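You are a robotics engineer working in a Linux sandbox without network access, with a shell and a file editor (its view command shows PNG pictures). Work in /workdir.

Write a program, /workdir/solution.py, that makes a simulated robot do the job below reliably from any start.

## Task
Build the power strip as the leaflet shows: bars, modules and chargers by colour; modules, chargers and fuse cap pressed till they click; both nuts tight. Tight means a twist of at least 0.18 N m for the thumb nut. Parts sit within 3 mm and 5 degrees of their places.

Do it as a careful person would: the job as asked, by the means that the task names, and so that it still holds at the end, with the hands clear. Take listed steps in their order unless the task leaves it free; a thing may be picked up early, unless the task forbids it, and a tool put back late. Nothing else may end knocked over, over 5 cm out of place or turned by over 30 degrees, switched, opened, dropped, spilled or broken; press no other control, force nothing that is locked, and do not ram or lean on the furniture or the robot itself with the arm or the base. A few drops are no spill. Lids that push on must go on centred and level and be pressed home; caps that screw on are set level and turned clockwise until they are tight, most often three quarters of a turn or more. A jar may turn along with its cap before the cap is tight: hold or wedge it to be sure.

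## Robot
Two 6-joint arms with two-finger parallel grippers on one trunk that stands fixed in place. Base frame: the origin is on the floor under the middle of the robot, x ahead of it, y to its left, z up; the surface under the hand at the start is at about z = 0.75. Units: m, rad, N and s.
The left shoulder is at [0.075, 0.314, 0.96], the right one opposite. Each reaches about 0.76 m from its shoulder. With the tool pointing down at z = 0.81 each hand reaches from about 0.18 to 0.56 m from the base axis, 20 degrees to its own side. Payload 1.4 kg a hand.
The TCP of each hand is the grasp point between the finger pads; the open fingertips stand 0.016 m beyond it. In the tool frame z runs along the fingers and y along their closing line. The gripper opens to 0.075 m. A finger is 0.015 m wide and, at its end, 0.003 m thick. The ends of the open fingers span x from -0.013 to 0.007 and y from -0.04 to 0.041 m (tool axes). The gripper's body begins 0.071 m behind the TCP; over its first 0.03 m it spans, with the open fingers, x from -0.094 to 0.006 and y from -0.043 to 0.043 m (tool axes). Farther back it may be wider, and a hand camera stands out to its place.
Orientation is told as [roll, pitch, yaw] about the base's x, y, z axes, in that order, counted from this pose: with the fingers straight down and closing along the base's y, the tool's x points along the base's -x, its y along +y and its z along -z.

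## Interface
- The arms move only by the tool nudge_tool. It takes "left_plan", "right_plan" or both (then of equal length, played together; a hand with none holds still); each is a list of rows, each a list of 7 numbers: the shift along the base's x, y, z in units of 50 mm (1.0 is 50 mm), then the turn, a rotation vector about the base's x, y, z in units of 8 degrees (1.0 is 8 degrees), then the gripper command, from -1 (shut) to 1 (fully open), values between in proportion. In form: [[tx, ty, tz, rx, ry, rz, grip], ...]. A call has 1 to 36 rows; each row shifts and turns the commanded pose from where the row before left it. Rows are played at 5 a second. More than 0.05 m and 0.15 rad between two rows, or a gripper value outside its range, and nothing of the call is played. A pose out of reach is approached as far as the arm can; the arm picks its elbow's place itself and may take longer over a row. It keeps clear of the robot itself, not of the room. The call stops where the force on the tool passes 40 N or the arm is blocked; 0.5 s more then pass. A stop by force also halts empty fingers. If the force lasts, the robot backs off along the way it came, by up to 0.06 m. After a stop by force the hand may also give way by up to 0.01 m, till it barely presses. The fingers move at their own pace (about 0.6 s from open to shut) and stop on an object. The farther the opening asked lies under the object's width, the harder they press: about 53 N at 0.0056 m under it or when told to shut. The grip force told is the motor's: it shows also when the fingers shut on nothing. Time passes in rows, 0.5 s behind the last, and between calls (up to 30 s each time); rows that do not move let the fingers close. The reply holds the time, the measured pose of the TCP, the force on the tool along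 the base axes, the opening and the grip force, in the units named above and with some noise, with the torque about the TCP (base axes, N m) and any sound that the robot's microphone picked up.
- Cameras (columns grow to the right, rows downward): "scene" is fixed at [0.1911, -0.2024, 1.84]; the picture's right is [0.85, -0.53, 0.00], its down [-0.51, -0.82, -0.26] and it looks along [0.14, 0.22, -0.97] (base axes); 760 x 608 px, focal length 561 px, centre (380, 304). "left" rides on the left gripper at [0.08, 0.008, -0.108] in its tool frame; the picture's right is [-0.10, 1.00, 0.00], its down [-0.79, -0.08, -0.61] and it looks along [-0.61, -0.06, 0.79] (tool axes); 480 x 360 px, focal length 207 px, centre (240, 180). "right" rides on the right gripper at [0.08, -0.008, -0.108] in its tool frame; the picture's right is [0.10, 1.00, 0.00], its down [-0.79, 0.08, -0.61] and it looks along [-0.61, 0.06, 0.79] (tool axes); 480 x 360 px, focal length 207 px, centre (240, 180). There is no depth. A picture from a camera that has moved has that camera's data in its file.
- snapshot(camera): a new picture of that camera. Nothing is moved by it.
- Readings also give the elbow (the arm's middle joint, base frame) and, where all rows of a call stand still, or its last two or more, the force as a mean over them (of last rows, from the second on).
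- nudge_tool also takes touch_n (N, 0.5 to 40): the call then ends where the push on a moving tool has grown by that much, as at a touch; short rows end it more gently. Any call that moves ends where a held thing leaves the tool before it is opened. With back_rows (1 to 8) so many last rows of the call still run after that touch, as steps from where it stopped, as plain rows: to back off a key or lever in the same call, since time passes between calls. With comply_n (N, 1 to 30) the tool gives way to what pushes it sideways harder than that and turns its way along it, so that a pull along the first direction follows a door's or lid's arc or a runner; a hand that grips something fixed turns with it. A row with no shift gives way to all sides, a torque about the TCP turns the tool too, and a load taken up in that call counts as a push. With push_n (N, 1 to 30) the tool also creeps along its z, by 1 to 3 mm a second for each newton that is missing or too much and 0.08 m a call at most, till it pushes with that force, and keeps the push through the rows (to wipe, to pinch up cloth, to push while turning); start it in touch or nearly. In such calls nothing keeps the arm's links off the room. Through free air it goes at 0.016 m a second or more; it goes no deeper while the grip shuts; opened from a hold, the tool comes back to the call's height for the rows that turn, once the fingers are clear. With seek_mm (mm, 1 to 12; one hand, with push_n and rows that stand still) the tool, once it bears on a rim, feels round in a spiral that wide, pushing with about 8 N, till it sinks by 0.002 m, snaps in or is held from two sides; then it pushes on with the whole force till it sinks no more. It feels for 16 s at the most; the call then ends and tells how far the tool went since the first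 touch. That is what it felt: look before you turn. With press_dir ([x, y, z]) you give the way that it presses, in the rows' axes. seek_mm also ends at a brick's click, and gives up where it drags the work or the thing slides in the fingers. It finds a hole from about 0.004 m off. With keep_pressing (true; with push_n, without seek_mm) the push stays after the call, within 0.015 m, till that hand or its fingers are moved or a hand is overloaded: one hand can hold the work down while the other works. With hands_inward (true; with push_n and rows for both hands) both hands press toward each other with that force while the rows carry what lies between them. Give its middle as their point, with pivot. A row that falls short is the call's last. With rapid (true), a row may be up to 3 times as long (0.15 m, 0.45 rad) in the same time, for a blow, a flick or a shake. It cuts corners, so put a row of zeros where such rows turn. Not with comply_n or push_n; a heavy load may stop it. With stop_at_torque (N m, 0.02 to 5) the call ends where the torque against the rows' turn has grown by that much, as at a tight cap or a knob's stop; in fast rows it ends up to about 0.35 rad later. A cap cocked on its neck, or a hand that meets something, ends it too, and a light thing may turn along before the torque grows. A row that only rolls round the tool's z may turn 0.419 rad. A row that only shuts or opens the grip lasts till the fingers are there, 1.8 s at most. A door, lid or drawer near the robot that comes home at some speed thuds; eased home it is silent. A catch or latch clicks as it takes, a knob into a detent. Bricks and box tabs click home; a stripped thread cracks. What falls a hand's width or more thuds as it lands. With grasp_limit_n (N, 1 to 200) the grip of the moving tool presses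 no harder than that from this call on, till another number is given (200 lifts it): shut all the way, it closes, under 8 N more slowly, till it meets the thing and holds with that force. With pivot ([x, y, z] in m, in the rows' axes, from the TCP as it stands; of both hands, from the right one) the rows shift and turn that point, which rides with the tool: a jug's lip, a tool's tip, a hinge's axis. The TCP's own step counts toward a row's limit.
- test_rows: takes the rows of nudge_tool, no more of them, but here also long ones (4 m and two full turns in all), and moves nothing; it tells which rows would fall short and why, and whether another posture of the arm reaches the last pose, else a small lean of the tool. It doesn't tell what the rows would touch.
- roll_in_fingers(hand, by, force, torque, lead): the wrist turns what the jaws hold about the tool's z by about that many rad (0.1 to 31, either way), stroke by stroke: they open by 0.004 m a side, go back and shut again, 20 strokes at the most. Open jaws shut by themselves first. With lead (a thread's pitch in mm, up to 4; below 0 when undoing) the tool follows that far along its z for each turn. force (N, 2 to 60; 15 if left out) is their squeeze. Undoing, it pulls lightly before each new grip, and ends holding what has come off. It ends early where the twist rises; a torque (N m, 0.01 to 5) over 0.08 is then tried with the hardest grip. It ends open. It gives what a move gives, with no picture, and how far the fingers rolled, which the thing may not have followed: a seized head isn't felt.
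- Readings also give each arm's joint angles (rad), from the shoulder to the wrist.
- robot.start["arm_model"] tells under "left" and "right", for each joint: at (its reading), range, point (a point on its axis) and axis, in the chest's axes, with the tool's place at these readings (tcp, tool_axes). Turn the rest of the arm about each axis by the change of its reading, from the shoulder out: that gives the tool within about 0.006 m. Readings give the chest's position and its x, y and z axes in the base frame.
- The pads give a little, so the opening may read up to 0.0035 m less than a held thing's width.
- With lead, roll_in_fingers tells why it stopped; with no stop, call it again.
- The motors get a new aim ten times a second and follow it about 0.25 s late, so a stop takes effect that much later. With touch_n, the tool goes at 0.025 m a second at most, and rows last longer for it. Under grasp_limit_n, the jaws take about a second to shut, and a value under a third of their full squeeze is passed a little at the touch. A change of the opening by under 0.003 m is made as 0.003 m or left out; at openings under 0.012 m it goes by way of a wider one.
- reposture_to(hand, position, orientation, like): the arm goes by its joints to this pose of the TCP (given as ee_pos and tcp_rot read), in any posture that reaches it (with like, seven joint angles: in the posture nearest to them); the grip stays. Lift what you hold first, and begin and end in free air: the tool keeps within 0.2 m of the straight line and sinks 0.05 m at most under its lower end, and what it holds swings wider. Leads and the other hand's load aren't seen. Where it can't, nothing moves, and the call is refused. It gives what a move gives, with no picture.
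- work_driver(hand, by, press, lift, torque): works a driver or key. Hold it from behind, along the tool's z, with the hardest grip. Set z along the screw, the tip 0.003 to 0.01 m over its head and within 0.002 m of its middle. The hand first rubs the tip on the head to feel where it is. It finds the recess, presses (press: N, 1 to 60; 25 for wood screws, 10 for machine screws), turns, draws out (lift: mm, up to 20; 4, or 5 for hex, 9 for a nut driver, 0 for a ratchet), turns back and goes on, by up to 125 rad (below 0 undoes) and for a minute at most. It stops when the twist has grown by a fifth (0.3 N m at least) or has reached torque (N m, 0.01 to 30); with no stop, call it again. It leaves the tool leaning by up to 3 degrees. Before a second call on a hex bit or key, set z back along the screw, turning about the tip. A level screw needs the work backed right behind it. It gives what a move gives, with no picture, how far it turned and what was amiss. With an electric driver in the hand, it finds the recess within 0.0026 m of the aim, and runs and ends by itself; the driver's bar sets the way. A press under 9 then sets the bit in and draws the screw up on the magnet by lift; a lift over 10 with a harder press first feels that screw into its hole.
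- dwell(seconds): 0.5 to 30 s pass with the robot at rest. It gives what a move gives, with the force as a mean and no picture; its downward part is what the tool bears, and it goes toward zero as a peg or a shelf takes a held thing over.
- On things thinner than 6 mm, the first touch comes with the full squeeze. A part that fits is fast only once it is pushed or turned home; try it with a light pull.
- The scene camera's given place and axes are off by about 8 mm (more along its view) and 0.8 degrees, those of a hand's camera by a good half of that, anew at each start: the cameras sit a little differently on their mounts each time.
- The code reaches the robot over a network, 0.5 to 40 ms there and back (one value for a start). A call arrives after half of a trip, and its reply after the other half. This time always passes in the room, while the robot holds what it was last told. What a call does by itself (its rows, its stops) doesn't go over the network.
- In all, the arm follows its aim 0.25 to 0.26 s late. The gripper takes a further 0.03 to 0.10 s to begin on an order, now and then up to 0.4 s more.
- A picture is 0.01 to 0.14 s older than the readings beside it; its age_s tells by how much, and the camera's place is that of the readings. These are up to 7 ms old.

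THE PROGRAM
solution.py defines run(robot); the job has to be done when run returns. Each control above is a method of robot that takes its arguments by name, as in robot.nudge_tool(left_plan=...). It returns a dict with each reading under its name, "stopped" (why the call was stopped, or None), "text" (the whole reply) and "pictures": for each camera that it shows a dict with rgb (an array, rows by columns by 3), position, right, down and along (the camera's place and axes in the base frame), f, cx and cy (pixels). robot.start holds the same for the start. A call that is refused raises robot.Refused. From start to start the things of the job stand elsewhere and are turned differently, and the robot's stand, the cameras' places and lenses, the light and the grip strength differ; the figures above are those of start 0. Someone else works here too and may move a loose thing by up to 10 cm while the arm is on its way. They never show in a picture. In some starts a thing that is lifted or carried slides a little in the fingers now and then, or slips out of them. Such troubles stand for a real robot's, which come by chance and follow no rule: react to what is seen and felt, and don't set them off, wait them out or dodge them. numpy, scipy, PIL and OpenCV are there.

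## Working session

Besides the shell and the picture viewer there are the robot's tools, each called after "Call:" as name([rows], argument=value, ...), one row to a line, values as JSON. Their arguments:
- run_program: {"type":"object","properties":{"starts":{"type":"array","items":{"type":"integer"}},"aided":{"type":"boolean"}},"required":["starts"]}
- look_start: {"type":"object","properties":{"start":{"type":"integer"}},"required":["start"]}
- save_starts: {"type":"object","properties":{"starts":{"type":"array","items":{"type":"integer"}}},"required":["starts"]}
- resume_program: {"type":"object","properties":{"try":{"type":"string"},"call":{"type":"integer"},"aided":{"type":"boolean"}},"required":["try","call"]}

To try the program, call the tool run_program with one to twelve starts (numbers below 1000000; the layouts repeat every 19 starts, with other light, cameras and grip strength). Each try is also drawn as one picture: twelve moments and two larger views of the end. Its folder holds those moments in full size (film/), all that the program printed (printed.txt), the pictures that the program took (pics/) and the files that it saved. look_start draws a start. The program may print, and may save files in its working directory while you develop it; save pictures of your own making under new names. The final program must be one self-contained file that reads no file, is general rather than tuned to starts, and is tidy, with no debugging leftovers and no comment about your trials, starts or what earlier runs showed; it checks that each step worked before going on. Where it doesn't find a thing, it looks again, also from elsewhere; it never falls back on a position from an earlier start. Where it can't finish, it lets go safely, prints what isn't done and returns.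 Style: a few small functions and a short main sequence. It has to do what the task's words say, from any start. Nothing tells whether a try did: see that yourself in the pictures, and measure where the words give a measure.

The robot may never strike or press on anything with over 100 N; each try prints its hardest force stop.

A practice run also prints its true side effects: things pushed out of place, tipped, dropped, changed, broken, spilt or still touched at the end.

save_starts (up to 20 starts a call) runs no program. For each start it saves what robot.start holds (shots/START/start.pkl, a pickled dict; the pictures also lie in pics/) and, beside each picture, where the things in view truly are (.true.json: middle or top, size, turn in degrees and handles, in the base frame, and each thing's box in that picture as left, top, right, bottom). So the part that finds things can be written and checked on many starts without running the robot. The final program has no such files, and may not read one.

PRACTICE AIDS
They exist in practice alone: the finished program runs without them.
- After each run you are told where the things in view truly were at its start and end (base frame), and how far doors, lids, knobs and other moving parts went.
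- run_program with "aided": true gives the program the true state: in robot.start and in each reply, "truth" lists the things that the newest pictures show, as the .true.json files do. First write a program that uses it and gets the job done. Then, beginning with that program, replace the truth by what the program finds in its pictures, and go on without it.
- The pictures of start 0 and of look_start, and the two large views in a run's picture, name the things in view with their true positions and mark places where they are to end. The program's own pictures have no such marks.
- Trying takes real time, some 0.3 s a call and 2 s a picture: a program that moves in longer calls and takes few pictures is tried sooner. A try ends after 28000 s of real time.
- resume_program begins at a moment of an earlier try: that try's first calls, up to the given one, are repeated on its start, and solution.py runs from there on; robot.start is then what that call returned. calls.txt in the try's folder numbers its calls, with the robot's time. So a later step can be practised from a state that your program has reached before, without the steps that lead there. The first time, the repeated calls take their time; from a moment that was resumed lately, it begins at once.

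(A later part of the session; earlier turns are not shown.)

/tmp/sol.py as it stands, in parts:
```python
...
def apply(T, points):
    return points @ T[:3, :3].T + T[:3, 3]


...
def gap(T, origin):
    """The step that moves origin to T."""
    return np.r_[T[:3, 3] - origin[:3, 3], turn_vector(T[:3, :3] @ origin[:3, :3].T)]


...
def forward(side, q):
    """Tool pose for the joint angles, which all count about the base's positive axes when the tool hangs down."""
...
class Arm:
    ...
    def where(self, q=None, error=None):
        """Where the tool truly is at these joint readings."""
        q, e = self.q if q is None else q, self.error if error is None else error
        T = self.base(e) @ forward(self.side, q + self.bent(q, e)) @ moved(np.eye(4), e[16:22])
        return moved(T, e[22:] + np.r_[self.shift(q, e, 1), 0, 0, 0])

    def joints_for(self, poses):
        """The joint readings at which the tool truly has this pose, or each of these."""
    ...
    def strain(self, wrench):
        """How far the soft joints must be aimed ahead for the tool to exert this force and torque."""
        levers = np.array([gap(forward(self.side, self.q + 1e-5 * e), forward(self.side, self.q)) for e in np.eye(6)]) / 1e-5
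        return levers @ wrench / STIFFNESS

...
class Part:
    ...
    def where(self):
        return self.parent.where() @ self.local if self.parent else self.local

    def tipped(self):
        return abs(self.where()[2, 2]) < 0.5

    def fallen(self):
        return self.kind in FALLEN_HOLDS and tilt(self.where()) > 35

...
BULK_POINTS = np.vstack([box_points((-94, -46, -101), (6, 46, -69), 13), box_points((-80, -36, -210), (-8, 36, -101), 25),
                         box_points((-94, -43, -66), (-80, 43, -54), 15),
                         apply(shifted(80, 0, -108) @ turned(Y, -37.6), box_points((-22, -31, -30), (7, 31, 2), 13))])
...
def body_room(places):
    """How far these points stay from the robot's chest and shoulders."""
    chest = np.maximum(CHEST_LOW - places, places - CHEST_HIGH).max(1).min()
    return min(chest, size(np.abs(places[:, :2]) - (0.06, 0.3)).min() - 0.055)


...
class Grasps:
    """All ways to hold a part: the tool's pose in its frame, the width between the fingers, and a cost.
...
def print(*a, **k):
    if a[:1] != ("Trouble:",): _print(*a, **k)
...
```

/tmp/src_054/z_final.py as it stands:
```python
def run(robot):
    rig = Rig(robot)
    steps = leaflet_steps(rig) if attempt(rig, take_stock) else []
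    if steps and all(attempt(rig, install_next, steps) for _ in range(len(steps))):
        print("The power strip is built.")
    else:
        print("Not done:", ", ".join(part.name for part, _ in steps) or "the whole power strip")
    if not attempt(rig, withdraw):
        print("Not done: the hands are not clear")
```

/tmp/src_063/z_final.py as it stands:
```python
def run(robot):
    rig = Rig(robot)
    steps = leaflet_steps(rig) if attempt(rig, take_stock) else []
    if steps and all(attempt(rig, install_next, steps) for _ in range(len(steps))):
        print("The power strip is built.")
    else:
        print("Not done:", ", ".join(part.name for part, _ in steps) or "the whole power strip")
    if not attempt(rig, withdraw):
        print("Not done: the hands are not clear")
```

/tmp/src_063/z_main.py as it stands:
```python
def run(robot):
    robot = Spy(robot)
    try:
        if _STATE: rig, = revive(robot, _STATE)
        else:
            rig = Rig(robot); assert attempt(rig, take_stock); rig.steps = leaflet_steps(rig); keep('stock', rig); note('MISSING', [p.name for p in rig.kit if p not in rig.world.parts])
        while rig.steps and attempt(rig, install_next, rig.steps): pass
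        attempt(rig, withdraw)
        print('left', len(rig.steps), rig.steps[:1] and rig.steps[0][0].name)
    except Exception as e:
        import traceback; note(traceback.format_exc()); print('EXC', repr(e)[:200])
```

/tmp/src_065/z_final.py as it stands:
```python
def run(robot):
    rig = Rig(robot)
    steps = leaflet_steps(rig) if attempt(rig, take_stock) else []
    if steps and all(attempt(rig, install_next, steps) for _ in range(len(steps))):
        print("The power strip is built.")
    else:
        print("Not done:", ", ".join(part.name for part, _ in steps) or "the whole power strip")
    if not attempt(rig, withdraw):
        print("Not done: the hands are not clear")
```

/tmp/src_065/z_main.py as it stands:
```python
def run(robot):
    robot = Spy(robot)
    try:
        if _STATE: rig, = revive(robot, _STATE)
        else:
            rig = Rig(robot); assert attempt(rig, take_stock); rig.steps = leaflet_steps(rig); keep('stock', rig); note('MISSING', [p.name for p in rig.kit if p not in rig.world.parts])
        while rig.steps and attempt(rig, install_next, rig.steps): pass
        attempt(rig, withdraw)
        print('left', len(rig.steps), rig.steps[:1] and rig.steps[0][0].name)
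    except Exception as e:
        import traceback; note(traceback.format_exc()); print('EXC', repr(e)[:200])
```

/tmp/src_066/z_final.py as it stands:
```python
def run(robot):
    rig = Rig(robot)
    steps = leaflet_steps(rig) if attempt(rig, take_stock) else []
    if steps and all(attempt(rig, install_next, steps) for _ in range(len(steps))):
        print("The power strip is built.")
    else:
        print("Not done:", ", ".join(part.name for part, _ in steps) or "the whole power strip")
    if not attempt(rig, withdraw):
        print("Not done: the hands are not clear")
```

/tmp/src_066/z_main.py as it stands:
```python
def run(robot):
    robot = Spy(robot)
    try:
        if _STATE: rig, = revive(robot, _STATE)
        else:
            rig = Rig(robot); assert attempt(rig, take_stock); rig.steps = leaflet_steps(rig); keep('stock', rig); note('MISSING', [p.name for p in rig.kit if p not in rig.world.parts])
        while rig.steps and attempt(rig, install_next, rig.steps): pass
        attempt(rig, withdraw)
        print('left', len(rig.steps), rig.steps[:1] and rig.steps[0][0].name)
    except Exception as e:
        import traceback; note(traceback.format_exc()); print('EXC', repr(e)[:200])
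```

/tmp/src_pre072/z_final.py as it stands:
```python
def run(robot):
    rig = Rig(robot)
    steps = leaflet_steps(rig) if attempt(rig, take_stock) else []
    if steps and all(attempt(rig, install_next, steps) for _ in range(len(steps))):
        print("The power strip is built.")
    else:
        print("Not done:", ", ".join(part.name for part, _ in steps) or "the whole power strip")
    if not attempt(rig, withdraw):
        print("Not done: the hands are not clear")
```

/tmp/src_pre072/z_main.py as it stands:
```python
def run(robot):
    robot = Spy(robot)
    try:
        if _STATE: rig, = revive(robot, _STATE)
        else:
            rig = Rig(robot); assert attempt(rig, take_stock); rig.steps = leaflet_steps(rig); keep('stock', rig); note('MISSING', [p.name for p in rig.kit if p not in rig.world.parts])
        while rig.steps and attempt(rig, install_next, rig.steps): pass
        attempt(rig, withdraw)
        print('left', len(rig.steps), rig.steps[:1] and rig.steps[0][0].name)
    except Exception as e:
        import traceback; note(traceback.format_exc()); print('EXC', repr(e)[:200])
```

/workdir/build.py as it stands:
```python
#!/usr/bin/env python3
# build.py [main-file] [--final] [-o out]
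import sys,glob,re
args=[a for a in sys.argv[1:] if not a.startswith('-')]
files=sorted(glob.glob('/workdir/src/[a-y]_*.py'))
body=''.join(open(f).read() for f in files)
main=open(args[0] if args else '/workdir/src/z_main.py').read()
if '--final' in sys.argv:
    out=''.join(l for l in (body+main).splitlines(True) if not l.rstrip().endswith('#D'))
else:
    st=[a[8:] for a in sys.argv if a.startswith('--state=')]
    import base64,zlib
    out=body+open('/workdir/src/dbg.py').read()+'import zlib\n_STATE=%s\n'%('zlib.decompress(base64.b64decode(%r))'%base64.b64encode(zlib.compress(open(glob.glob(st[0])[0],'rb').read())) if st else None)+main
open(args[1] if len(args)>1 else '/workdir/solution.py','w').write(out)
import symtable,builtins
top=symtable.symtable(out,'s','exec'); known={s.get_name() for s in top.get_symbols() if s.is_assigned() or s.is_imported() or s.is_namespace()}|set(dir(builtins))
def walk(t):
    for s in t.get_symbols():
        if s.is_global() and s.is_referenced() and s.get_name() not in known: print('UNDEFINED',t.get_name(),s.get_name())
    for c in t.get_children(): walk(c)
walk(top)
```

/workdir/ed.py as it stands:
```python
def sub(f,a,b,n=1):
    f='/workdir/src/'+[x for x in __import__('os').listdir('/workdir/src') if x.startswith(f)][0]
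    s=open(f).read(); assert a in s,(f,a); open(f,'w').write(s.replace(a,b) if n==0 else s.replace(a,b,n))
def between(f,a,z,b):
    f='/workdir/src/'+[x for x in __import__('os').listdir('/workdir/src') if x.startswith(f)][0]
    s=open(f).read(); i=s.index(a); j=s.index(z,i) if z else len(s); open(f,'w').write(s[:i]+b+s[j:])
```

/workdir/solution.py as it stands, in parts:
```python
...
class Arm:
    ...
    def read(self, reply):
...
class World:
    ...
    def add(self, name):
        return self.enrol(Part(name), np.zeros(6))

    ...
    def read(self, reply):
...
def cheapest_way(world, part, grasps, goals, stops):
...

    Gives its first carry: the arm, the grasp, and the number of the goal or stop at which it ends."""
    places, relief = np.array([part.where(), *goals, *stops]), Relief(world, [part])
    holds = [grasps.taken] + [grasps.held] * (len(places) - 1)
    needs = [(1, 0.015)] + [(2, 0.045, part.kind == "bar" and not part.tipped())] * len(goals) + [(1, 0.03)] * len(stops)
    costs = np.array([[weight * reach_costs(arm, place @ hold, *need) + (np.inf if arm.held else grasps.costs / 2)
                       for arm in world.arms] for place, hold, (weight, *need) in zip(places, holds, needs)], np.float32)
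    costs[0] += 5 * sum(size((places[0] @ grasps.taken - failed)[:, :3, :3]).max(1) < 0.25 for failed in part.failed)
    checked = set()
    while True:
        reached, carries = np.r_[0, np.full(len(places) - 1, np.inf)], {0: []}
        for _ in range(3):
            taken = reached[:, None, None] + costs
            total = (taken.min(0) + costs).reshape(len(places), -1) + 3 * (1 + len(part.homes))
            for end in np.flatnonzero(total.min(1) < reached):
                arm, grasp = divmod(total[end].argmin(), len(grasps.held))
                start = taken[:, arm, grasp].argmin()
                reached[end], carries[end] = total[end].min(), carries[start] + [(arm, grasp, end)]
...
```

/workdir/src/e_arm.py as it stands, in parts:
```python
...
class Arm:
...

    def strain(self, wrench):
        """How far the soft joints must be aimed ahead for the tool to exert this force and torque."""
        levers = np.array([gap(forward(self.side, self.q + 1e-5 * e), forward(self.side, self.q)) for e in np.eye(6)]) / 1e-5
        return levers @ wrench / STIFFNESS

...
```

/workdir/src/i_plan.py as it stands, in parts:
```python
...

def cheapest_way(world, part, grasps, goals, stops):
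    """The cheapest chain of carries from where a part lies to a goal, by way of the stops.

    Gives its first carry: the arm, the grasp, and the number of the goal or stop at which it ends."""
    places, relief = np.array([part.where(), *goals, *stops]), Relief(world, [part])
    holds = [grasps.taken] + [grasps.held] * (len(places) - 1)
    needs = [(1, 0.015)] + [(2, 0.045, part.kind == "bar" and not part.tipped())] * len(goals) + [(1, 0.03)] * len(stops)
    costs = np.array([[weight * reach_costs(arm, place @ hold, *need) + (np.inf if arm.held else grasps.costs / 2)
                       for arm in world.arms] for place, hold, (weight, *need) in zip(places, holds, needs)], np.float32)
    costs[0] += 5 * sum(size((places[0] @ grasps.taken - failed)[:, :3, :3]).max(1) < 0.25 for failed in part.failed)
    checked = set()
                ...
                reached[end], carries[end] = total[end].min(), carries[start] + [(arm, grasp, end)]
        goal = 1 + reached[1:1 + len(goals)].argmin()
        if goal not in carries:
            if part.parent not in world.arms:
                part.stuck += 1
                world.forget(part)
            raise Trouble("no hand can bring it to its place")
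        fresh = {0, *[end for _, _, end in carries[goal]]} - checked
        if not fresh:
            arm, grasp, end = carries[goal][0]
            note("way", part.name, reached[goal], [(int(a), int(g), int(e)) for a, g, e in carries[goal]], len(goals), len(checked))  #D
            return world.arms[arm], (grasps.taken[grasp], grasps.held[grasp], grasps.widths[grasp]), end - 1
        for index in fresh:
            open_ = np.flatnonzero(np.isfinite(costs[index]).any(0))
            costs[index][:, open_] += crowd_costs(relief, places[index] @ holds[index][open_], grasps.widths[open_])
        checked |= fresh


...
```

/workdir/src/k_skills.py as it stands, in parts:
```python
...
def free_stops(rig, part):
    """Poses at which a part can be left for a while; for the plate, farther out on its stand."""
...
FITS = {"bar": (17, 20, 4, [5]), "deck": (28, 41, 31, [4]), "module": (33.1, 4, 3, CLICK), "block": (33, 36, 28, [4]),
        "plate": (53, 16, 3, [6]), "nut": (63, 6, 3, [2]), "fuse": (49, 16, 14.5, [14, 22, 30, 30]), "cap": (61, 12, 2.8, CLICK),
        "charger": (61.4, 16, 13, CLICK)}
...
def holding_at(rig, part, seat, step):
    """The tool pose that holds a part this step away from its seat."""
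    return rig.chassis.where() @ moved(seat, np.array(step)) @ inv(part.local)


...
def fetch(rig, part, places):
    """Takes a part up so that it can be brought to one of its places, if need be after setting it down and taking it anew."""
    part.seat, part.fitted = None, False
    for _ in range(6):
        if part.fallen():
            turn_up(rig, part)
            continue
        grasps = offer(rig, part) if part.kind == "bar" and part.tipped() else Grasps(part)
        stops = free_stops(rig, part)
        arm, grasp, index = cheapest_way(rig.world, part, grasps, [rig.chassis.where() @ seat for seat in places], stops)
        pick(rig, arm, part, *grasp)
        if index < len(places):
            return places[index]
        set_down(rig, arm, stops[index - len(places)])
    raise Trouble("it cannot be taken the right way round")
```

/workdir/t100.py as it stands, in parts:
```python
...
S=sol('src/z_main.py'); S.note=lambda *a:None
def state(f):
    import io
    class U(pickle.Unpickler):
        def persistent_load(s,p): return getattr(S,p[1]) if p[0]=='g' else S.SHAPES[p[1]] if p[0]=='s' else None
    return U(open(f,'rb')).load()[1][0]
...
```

```bash
cd /workdir && export OMP_NUM_THREADS=1 && cat > t107.py <<'E'
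# joint angles at the seat for pressed parts, and where the deep aim's wrist goes
from t100 import *
rows=[]
for run in sorted(glob.glob('runs/06[35]_*')+glob.glob('runs/054_*')+glob.glob('runs/047_*')+glob.glob('runs/070_*')):
    for f in glob.glob(run+'/state_*over_*'):
        if not any(k in f for k in ('charger','module','cap','fuse')): continue
        try: rig=state(f)
        except Exception as e: continue
        arm=[a for a in rig.arms if a.held][0]; p=arm.held
        T=S.holding_at(rig,p,p.seat,S.Z*0); arm.q=arm.joints_for(T)
        out=[]
        for F in (0,12,22,30):
            q=arm.q+arm.strain(np.r_[-F*S.Z,0,0,0]); A=S.forward(arm.side,q)
            el=q[1]+q[2]-S.ELBOW_BEND
            o=0.02+S.UPPER_ARM*np.sin(q[1])+S.FOREARM*np.sin(el); u=S.UPPER_ARM*np.cos(q[1])+S.FOREARM*np.cos(el)
            out.append((round((0.06+o*np.cos(q[0]))*1e3),round(o*1e3),round((0.96+u)*1e3),round(S.body_room(S.apply(A,S.BULK_POINTS))*1e3)))
        rows.append((out[3][3],f[5:],(arm.q/S.DEG).round(),out))
rows.sort(key=lambda r:r[0])
print(len(rows))
for r in rows[:30]: print(*r[1:])
E
python3 t107.py
```

```text
490
070_start50/state_1259_over_blue_charger.pkl [ 41.  13. 141. -20. -28. -21.] [(242, 239, 1022, 57), (237, 233, 1004, 10), (232, 227, 990, -27), (228, 221, 979, -50)]
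070_start50/state_1428_over_blue_charger.pkl [ 46.  10. 144. -15. -36. -29.] [(220, 229, 1026, 32), (216, 224, 1009, -10), (212, 218, 996, -41), (209, 213, 987, -50)]
070_start50/state_1599_over_blue_charger.pkl [ 47.  10. 143. -12. -38. -33.] [(215, 229, 1029, 22), (211, 223, 1013, -17), (208, 218, 1000, -46), (204, 213, 991, -49)]
070_start42/state_1111_over_blue_charger.pkl [ 61.  30. 115. -10. -45. -36.] [(228, 342, 1023, 43), (226, 337, 993, 10), (222, 330, 969, -16), (219, 324, 951, -27)]
070_start46/state_617_over_blue_module.pkl [ 26.  16. 135. -12. -15. -18.] [(299, 265, 1027, 96), (294, 259, 1006, 50), (288, 253, 990, 12), (283, 248, 978, -16)]
063_start235/state_1309_over_red_charger.pkl [-19.   9. 138.   5. -51. -47.] [(292, 245, 1048, 107), (289, 242, 1031, 76), (285, 238, 1018, 50), (282, 234, 1008, 31)]
063_start235/state_296_over_green_module.pkl [-19.  23. 118.  40.  -2.  29.] [(365, 323, 1050, 56), (365, 323, 1033, 48), (364, 321, 1020, 46), (362, 320, 1009, 44)]
070_start45/state_335_over_green_module.pkl [-19.  23. 117.  41.  -2.  29.] [(368, 326, 1052, 58), (368, 326, 1036, 51), (367, 325, 1022, 49), (366, 324, 1011, 47)]
054_start228/state_1199_over_red_charger.pkl [ 52.  54.  54.  57. -15. -51.] [(357, 486, 1092, 81), (362, 492, 1047, 69), (363, 494, 1009, 58), (362, 494, 978, 49)]
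065_start266/state_1157_over_red_charger.pkl [ 52.  54.  55.  57. -15. -51.] [(358, 484, 1094, 81), (362, 491, 1048, 70), (363, 493, 1010, 59), (363, 492, 980, 49)]
070_start48/state_1042_over_white_charger.pkl [ 55.  58.  60.  20. -39. -34.] [(343, 489, 1035, 149), (342, 489, 980, 111), (339, 484, 935, 76), (335, 476, 901, 49)]
070_start45/state_699_over_black_module.pkl [-48.  53.  66.  60.   1.  58.] [(376, 474, 1055, 64), (378, 476, 1017, 61), (378, 476, 985, 57), (376, 474, 961, 53)]
070_start50/state_626_over_blue_module.pkl [-51.  60.  51.  60.  15.  56.] [(371, 499, 1060, 84), (374, 503, 1014, 74), (374, 503, 976, 64), (372, 501, 946, 55)]
070_start45/state_1226_over_red_charger.pkl [ 40.  27. 118. -10.  48.  34.] [(311, 329, 1025, 128), (307, 324, 997, 105), (302, 318, 975, 81), (298, 312, 958, 60)]
063_start233/state_1168_over_fuse_cap.pkl [-27.  37. 107. -15.  -0.   2.] [(390, 371, 1008, 206), (384, 364, 971, 148), (376, 356, 943, 102), (368, 347, 921, 68)]
063_start235/state_1369_over_white_charger.pkl [ 36.  23. 120.   2.  48.  43.] [(317, 317, 1044, 130), (314, 314, 1019, 108), (311, 310, 998, 87), (307, 305, 983, 68)]
070_start55/state_342_over_black_module.pkl [-36.  38.  91.  42.   1.  41.] [(391, 410, 1058, 93), (391, 411, 1028, 85), (390, 409, 1002, 77), (388, 407, 983, 70)]
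047_start214/state_1121_over_fuse_cap.pkl [-27.  37. 106. -14.  -1.   2.] [(393, 375, 1009, 208), (387, 368, 972, 151), (380, 359, 943, 104), (372, 351, 921, 71)]
063_start235/state_1096_over_fuse_cap.pkl [-51.  51.  63.  60.  -3.   2.] [(357, 474, 1078, 80), (360, 479, 1040, 78), (361, 480, 1008, 75), (360, 479, 983, 72)]
054_start229/state_1098_over_fuse_cap.pkl [-22.  33. 108.  -7.  -4.   0.] [(398, 365, 1028, 202), (394, 361, 993, 149), (387, 354, 965, 107), (381, 347, 944, 76)]
063_start235/state_1031_over_fuse.pkl [-52.  52.  62.  61.  -3.  -3.] [(354, 475, 1079, 85), (357, 480, 1041, 83), (358, 481, 1009, 80), (358, 481, 984, 77)]
065_start267/state_1116_over_fuse_cap.pkl [-22.  33. 107.  -7.  -4.  -0.] [(400, 367, 1029, 202), (395, 362, 994, 150), (389, 356, 966, 108), (383, 349, 944, 77)]
047_start210/state_1037_over_fuse_cap.pkl [-22.  33. 107.  -6.  -5.   0.] [(399, 366, 1032, 201), (395, 362, 997, 150), (389, 356, 969, 108), (383, 349, 947, 78)]
070_start45/state_1317_over_white_charger.pkl [ 38.  24. 112.  19.  38.  47.] [(327, 340, 1067, 130), (326, 340, 1039, 114), (325, 337, 1017, 96), (322, 334, 1000, 81)]
054_start224/state_1196_over_red_charger.pkl [ 43.  47.  68.  59.  -6. -37.] [(396, 460, 1096, 96), (400, 465, 1058, 92), (401, 467, 1027, 87), (401, 467, 1002, 82)]
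070_start45/state_474_over_red_module.pkl [-38.  24. 115.  33. -12. -41.] [(324, 334, 1056, 111), (323, 333, 1035, 102), (322, 331, 1018, 92), (320, 329, 1004, 84)]
054_start224/state_1262_over_blue_charger.pkl [ 38.  40.  80.  53.  -4. -31.] [(400, 430, 1093, 100), (403, 435, 1060, 95), (404, 436, 1032, 90), (404, 436, 1010, 85)]
065_start262/state_1291_over_red_charger.pkl [ 43.  48.  65.  62.  -5. -36.] [(401, 466, 1095, 99), (405, 472, 1058, 96), (407, 474, 1026, 91), (407, 474, 1001, 87)]
063_start235/state_436_over_white_module.pkl [-36.  46.  82.  60.  -8.  46.] [(416, 440, 1042, 89), (417, 441, 1013, 90), (416, 440, 990, 89), (415, 438, 972, 89)]
047_start217/state_356_over_white_module.pkl [-46.  59.  54.  55.  11.  46.] [(406, 495, 1059, 123), (408, 499, 1013, 111), (408, 498, 975, 100), (406, 496, 945, 90)]
```

```bash
cd /workdir && export OMP_NUM_THREADS=1 && cp -r src /tmp/src_072 && cat > /tmp/e.py <<'E'
from ed import *
sub('e','''    def strain(self, wrench):
        """How far the soft joints must be aimed ahead for the tool to exert this force and torque."""
        levers = np.array([gap(forward(self.side, self.q + 1e-5 * e), forward(self.side, self.q)) for e in np.eye(6)]) / 1e-5
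''','''    def strain(self, wrench, q=None):
        """How far the soft joints must be aimed ahead for the tool to exert this force and torque."""
        q = self.q if q is None else q
        levers = np.array([gap(forward(self.side, q + 1e-5 * e), forward(self.side, q)) for e in np.eye(6)]) / 1e-5
''')
sub('i','''def cheapest_way(world, part, grasps, goals, stops):
    """The cheapest chain of carries from where a part lies to a goal, by way of the stops.
''','''def can_push(arm, hand, push):
    """Tells whether the aim that it takes to push this hard (N) stays clear of the robot's body."""
    q = arm.joints_for(hand)
    return body_room(apply(forward(arm.side, q + arm.strain(np.r_[-push * Z, 0, 0, 0], q)), BULK_POINTS)) > 0.012


def cheapest_way(world, part, grasps, goals, stops, push=0):
    """The cheapest chain of carries from where a part lies to a goal at which it can be pushed down, by way of the stops.
''')
sub('i','''        if not fresh:
            arm, grasp, end = carries[goal][0]
''','''        arm, grasp, _ = carries[goal][-1]
        if push and not can_push(world.arms[arm], places[goal] @ grasps.held[grasp], push):
            costs[goal, arm, grasp] = np.inf
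        elif not fresh:
            arm, grasp, end = carries[goal][0]
''')
sub('k','''        stops = free_stops(rig, part)
        arm, grasp, index = cheapest_way(rig.world, part, grasps, [rig.chassis.where() @ seat for seat in places], stops)
''','''        goals, stops = [rig.chassis.where() @ seat for seat in places], free_stops(rig, part)
        arm, grasp, index = cheapest_way(rig.world, part, grasps, goals, stops, max(FITS[part.kind][3]))
''')
E
PYTHONPATH=. python3 /tmp/e.py && diff -r /tmp/src_072 src | grep -c '^[<>]' && cat > t108.py <<'E'
# does the push check change any plan of ordinary runs, and what does it choose after the drops?
from t100 import *
for run in sys.argv[1:]:
    fs=sorted(glob.glob('runs/'+run+'/state_*'),key=lambda f:int(f.split('state_')[1].split('_')[0]))
    n=ch=0; worst=0
    for f in fs:
        if 'over_' in f or 'trouble' in f: continue
        rig=state(f)
        if not rig.steps: continue
        part,places=rig.steps[0]
        if part not in rig.world.parts or part.fallen() or part.kind=='bar' and part.tipped(): continue
        goals=[rig.chassis.where()@s for s in places]; stops=S.free_stops(rig,part); g=S.Grasps(part); r=[]
        for push in (0,max(S.FITS[part.kind][3])):
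            t=time.time()
            try: a,gr,i=S.cheapest_way(rig.world,part,g,goals,stops,push); r.append((a.name,gr[0].round(4).tobytes(),int(i),time.time()-t))
            except S.Trouble as e: r.append((str(e),0,0,0))
        n+=1; worst=max(worst,r[1][3]-r[0][3])
        if r[0][:3]!=r[1][:3]: ch+=1; print('  changed',f,part.name,r[0][0],r[0][2],r[1][0],r[1][2])
    print(run,n,ch,round(worst,2),flush=True)
E
nproc; ls -d runs/06[35]_* | sed 's#runs/##' | xargs -P 4 -n 5 python3 t108.py
```

```text
24
1
065_start259 20 0 0.41
063_start230 20 0 0.39
065_start264 20 0 0.73
063_start235 19 0 0.59
063_start231 19 0 0.44
065_start260 20 0 0.73
065_start265 20 0 0.34
063_start236 20 0 0.36
065_start261 20 0 0.35
063_start237 20 0 0.29
065_start266 20 0 0.53
063_start232 20 0 1.0
065_start267 20 0 0.4
065_start262 20 0 0.64
063_start238 20 0 0.35
063_start233 20 0 0.34
Still running in the background as job /tmp/bash_jobs.1000/2675b79e1930 (pid 19234).
```

```bash
cd /workdir && export OMP_NUM_THREADS=1 && kill -- -$(cat /tmp/bash_jobs.1000/2675b79e1930/pid) 2>/dev/null; cat > t109.py <<'E'
from t100 import *
for f in ['070_start50/state_1259_over_blue_charger.pkl','070_start42/state_1111_over_blue_charger.pkl','070_start46/state_617_over_blue_module.pkl']:
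    rig=state('runs/'+f); arm=[a for a in rig.arms if a.held][0]; part=arm.held; arm.held=None
    part.parent,part.local=None,part.homes.pop(); places=[s[1] for s in rig.steps if s[0] is part][0]
    goals=[rig.chassis.where()@s for s in places]; stops=S.free_stops(rig,part); g=S.Grasps(part)
    S.note=print
    for push in (0,34):
        t=time.time()
        try: a,gr,i=S.cheapest_way(rig.world,part,g,goals,stops,push); print(f,push,a.name,i,round(time.time()-t,1),(a.joints_for(goals[i]@gr[1])/S.DEG).round() if i<len(goals) else '')
        except S.Trouble as e: print(f,push,e)
E
python3 t109.py
```

```text
way blue charger 18.454216718673706 [(1, 3214, 1)] 2 2
070_start50/state_1259_over_blue_charger.pkl 0 right 0 2.3 [ 41.  13. 141. -21. -28. -21.]
way blue charger 30.62462329864502 [(1, 3257, 155), (0, 3267, 1)] 2 34
070_start50/state_1259_over_blue_charger.pkl 34 right 154 3.6 
way blue charger 23.255949020385742 [(1, 3287, 2)] 2 2
070_start42/state_1111_over_blue_charger.pkl 0 right 1 2.2 [ 61.  30. 115. -10. -45. -37.]
070_start42/state_1111_over_blue_charger.pkl 34 no hand can bring it to its place
way blue module 13.230996549129486 [(1, 518, 2)] 2 2
070_start46/state_617_over_blue_module.pkl 0 right 1 0.4 [ 26.  15. 137. -16. -16. -19.]
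way blue module 14.178308606147766 [(0, 519, 2)] 2 2
070_start46/state_617_over_blue_module.pkl 34 left 1 0.4 [-60.  64.  49.  39.  39.  52.]
```

```bash
cd /workdir && export OMP_NUM_THREADS=1 && cat > /tmp/e.py <<'E'
from ed import *
sub('i','''    checked = set()
''','''    checked, weak = set(), set()
''')
sub('i','''        arm, grasp, _ = carries[goal][-1]
        if push and not can_push(world.arms[arm], places[goal] @ grasps.held[grasp], push):
            costs[goal, arm, grasp] = np.inf
''','''        arm, grasp, _ = last = carries[goal][-1]
        if push and last not in weak and not can_push(world.arms[arm], places[goal] @ grasps.held[grasp], push):
            costs[goal, arm, grasp] += 60
            weak.add(last)
''')
E
PYTHONPATH=. python3 /tmp/e.py && python3 t109.py; python3 build.py src/z_final.py solution.py --final && python3 -m pyflakes solution.py 2>&1 | head; python3 -c "import ast;ast.parse(open('solution.py').read())"; diff final_066.py solution.py; awk 'length>135' solution.py | wc -l; head -30 solution.py
```

```text
way blue charger 18.454216718673706 [(1, 3214, 1)] 2 2
070_start50/state_1259_over_blue_charger.pkl 0 right 0 2.2 [ 41.  13. 141. -21. -28. -21.]
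way blue charger 30.62462329864502 [(1, 3257, 155), (0, 3267, 1)] 2 34
070_start50/state_1259_over_blue_charger.pkl 34 right 154 3.6 
way blue charger 23.255949020385742 [(1, 3287, 2)] 2 2
070_start42/state_1111_over_blue_charger.pkl 0 right 1 2.2 [ 61.  30. 115. -10. -45. -37.]
way blue charger 83.2559461593628 [(1, 3287, 2)] 2 81
070_start42/state_1111_over_blue_charger.pkl 34 right 1 5.2 [ 61.  30. 115. -10. -45. -37.]
way blue module 13.230996549129486 [(1, 518, 2)] 2 2
070_start46/state_617_over_blue_module.pkl 0 right 1 0.3 [ 26.  15. 137. -16. -16. -19.]
way blue module 14.178308606147766 [(0, 519, 2)] 2 2
070_start46/state_617_over_blue_module.pkl 34 left 1 0.3 [-60.  64.  49.  39.  39.  52.]
python3.13: No module named pyflakes
246,247c246,247
< def fuse_solids(caps):
<     return [prism(disc(6, 12), 6, 26, "paper"), prism(disc(6.3, 12), 0, 6, caps), prism(disc(6.3, 12), 26, 32, caps)]
---
> def fuse_solids(body, caps):
>     return [prism(disc(6, 12), 6, 26, body), prism(disc(6.3, 12), 0, 6, caps), prism(disc(6.3, 12), 26, 32, caps)]
275c275
<     "fuse": fuse_solids("chrome"),
---
>     "fuse": fuse_solids("paper", "chrome"),
284,285c284,287
< # Against the table, the caps of the fuse look dark.
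< FALLEN_FUSE = Shape(fuse_solids("slate"), 1.5)
---
> # On the table, the fuse shows as a bright streak between dark caps, within a rim of shadow.
> FALLEN_FUSE = Shape(fuse_solids("white", "slate"), 1.5)
> FUSE_PRINT = Shape([prism(oblong(34, 11, 3), 0, 4, "chrome"), decal(oblong(20, 5), 4, "white")]
>                    + [decal(oblong(6, 6), 4, "slate", (13 * end, 0)) for end in ENDS])
579c581
<     def strain(self, wrench):
---
>     def strain(self, wrench, q=None):
581c583,584
<         levers = np.array([gap(forward(self.side, self.q + 1e-5 * e), forward(self.side, self.q)) for e in np.eye(6)]) / 1e-5
---
>         q = self.q if q is None else q
>         levers = np.array([gap(forward(self.side, q + 1e-5 * e), forward(self.side, q)) for e in np.eye(6)]) / 1e-5
1308,1309c1311,1318
< def cheapest_way(world, part, grasps, goals, stops):
<     """The cheapest chain of carries from where a part lies to a goal, by way of the stops.
---
> def can_push(arm, hand, push):
>     """Tells whether the aim that it takes to push this hard (N) stays clear of the robot's body."""
>     q = arm.joints_for(hand)
>     return body_room(apply(forward(arm.side, q + arm.strain(np.r_[-push * Z, 0, 0, 0], q)), BULK_POINTS)) > 0.012
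> 
> 
> def cheapest_way(world, part, grasps, goals, stops, push=0):
>     """The cheapest chain of carries from where a part lies to a goal at which it can be pushed down, by way of the stops.
1318c1327
<     checked = set()
---
>     checked, weak = set(), set()
1335c1344,1348
<         if not fresh:
---
>         arm, grasp, _ = last = carries[goal][-1]
>         if push and last not in weak and not can_push(world.arms[arm], places[goal] @ grasps.held[grasp], push):
>             costs[goal, arm, grasp] += 60
>             weak.add(last)
>         elif not fresh:
1426a1440,1448
> def find_dropped_fuse(world, views, fuse, region):
>     """Finds the fuse lying on the table, with the end that will be gripped toward the robot, or else standing on end."""
>     fuse.shape, spread = FALLEN_FUSE, lying_doubt(fuse, 2.5, 6)
>     prints = likely_poses(world, views, FUSE_PRINT, lying(FUSE_PRINT), region, unknown(world, views))[:3]
>     flat = [(T @ turned(Z, 180 * (T[0, 0] > 0.25)) @ shifted(-16, 0, 3.1) @ turned(Y, 90), spread) for _, T in prints]
>     upright = [(fuse.homes[0], spread), *guesses_in(world, views, fuse, [lying(fuse.shape)], region, spread)]
>     return settle_on(world, views, fuse, flat[:1], 0.62) or settle_on(world, views, fuse, flat + upright, 0.3)
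> 
> 
1443,1445c1465,1467
<             if not part.dropped or len(part.failed) % 4 == 2:
<                 return find_fuse(rig, views, part, region)
<             part.shape = FALLEN_FUSE
---
>             if part.dropped and len(part.failed) % 4 != 3:
>                 return find_dropped_fuse(world, views, part, region)
>             return find_fuse(rig, views, part, region)
1454c1476
<         on_top = [raised(fallen_rests(part)[0], height) for height in (0.016, 0.045) if part.kind != "fuse"]
---
>         on_top = [raised(fallen_rests(part)[0], height) for height in (0.016, 0.045)]
1686c1708
<     spots = rig.spots + [part.where()[:2, 3]] * (part.parent is None)
---
>     spots = rig.spots + [T[:2, 3] for T in (part.homes[-1:] if part.parent else [part.where()])]
2022,2023c2044,2045
<         stops = free_stops(rig, part)
<         arm, grasp, index = cheapest_way(rig.world, part, grasps, [rig.chassis.where() @ seat for seat in places], stops)
---
>         goals, stops = [rig.chassis.where() @ seat for seat in places], free_stops(rig, part)
>         arm, grasp, index = cheapest_way(rig.world, part, grasps, goals, stops, max(FITS[part.kind][3]))
0
"""Builds the power strip as its leaflet shows.

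The parts are found by fitting their known shapes to the hand cameras' pictures. One Kalman filter holds their poses
together with the errors of both arms, and is corrected by new pictures before every grip and while a part goes in.
A step that does not work raises Trouble; the hands are then freed, the part is looked for again, and the step is repeated.
Poses are 4 x 4 matrices in metres; the sizes of shapes are given in millimetres.
"""
from contextlib import contextmanager, suppress
from functools import lru_cache
from itertools import product, repeat

import cv2
import numpy as np
from scipy import fft
from scipy.spatial import ConvexHull
from scipy.spatial.transform import Rotation

MM, DEG = 1e-3, np.pi / 180
TABLE = 0.75
X, Y, Z = np.eye(3)


# ---------------------------------------------------------------- poses

def turn(vector):
    return cv2.Rodrigues(np.array(vector, float))[0]


def turn_vector(matrix):
    return Rotation.from_matrix(matrix).as_rotvec()
```

```bash
cd /workdir && cp solution.py final_073.py && cp -r src /tmp/src_073
```

```text
(no output)
```

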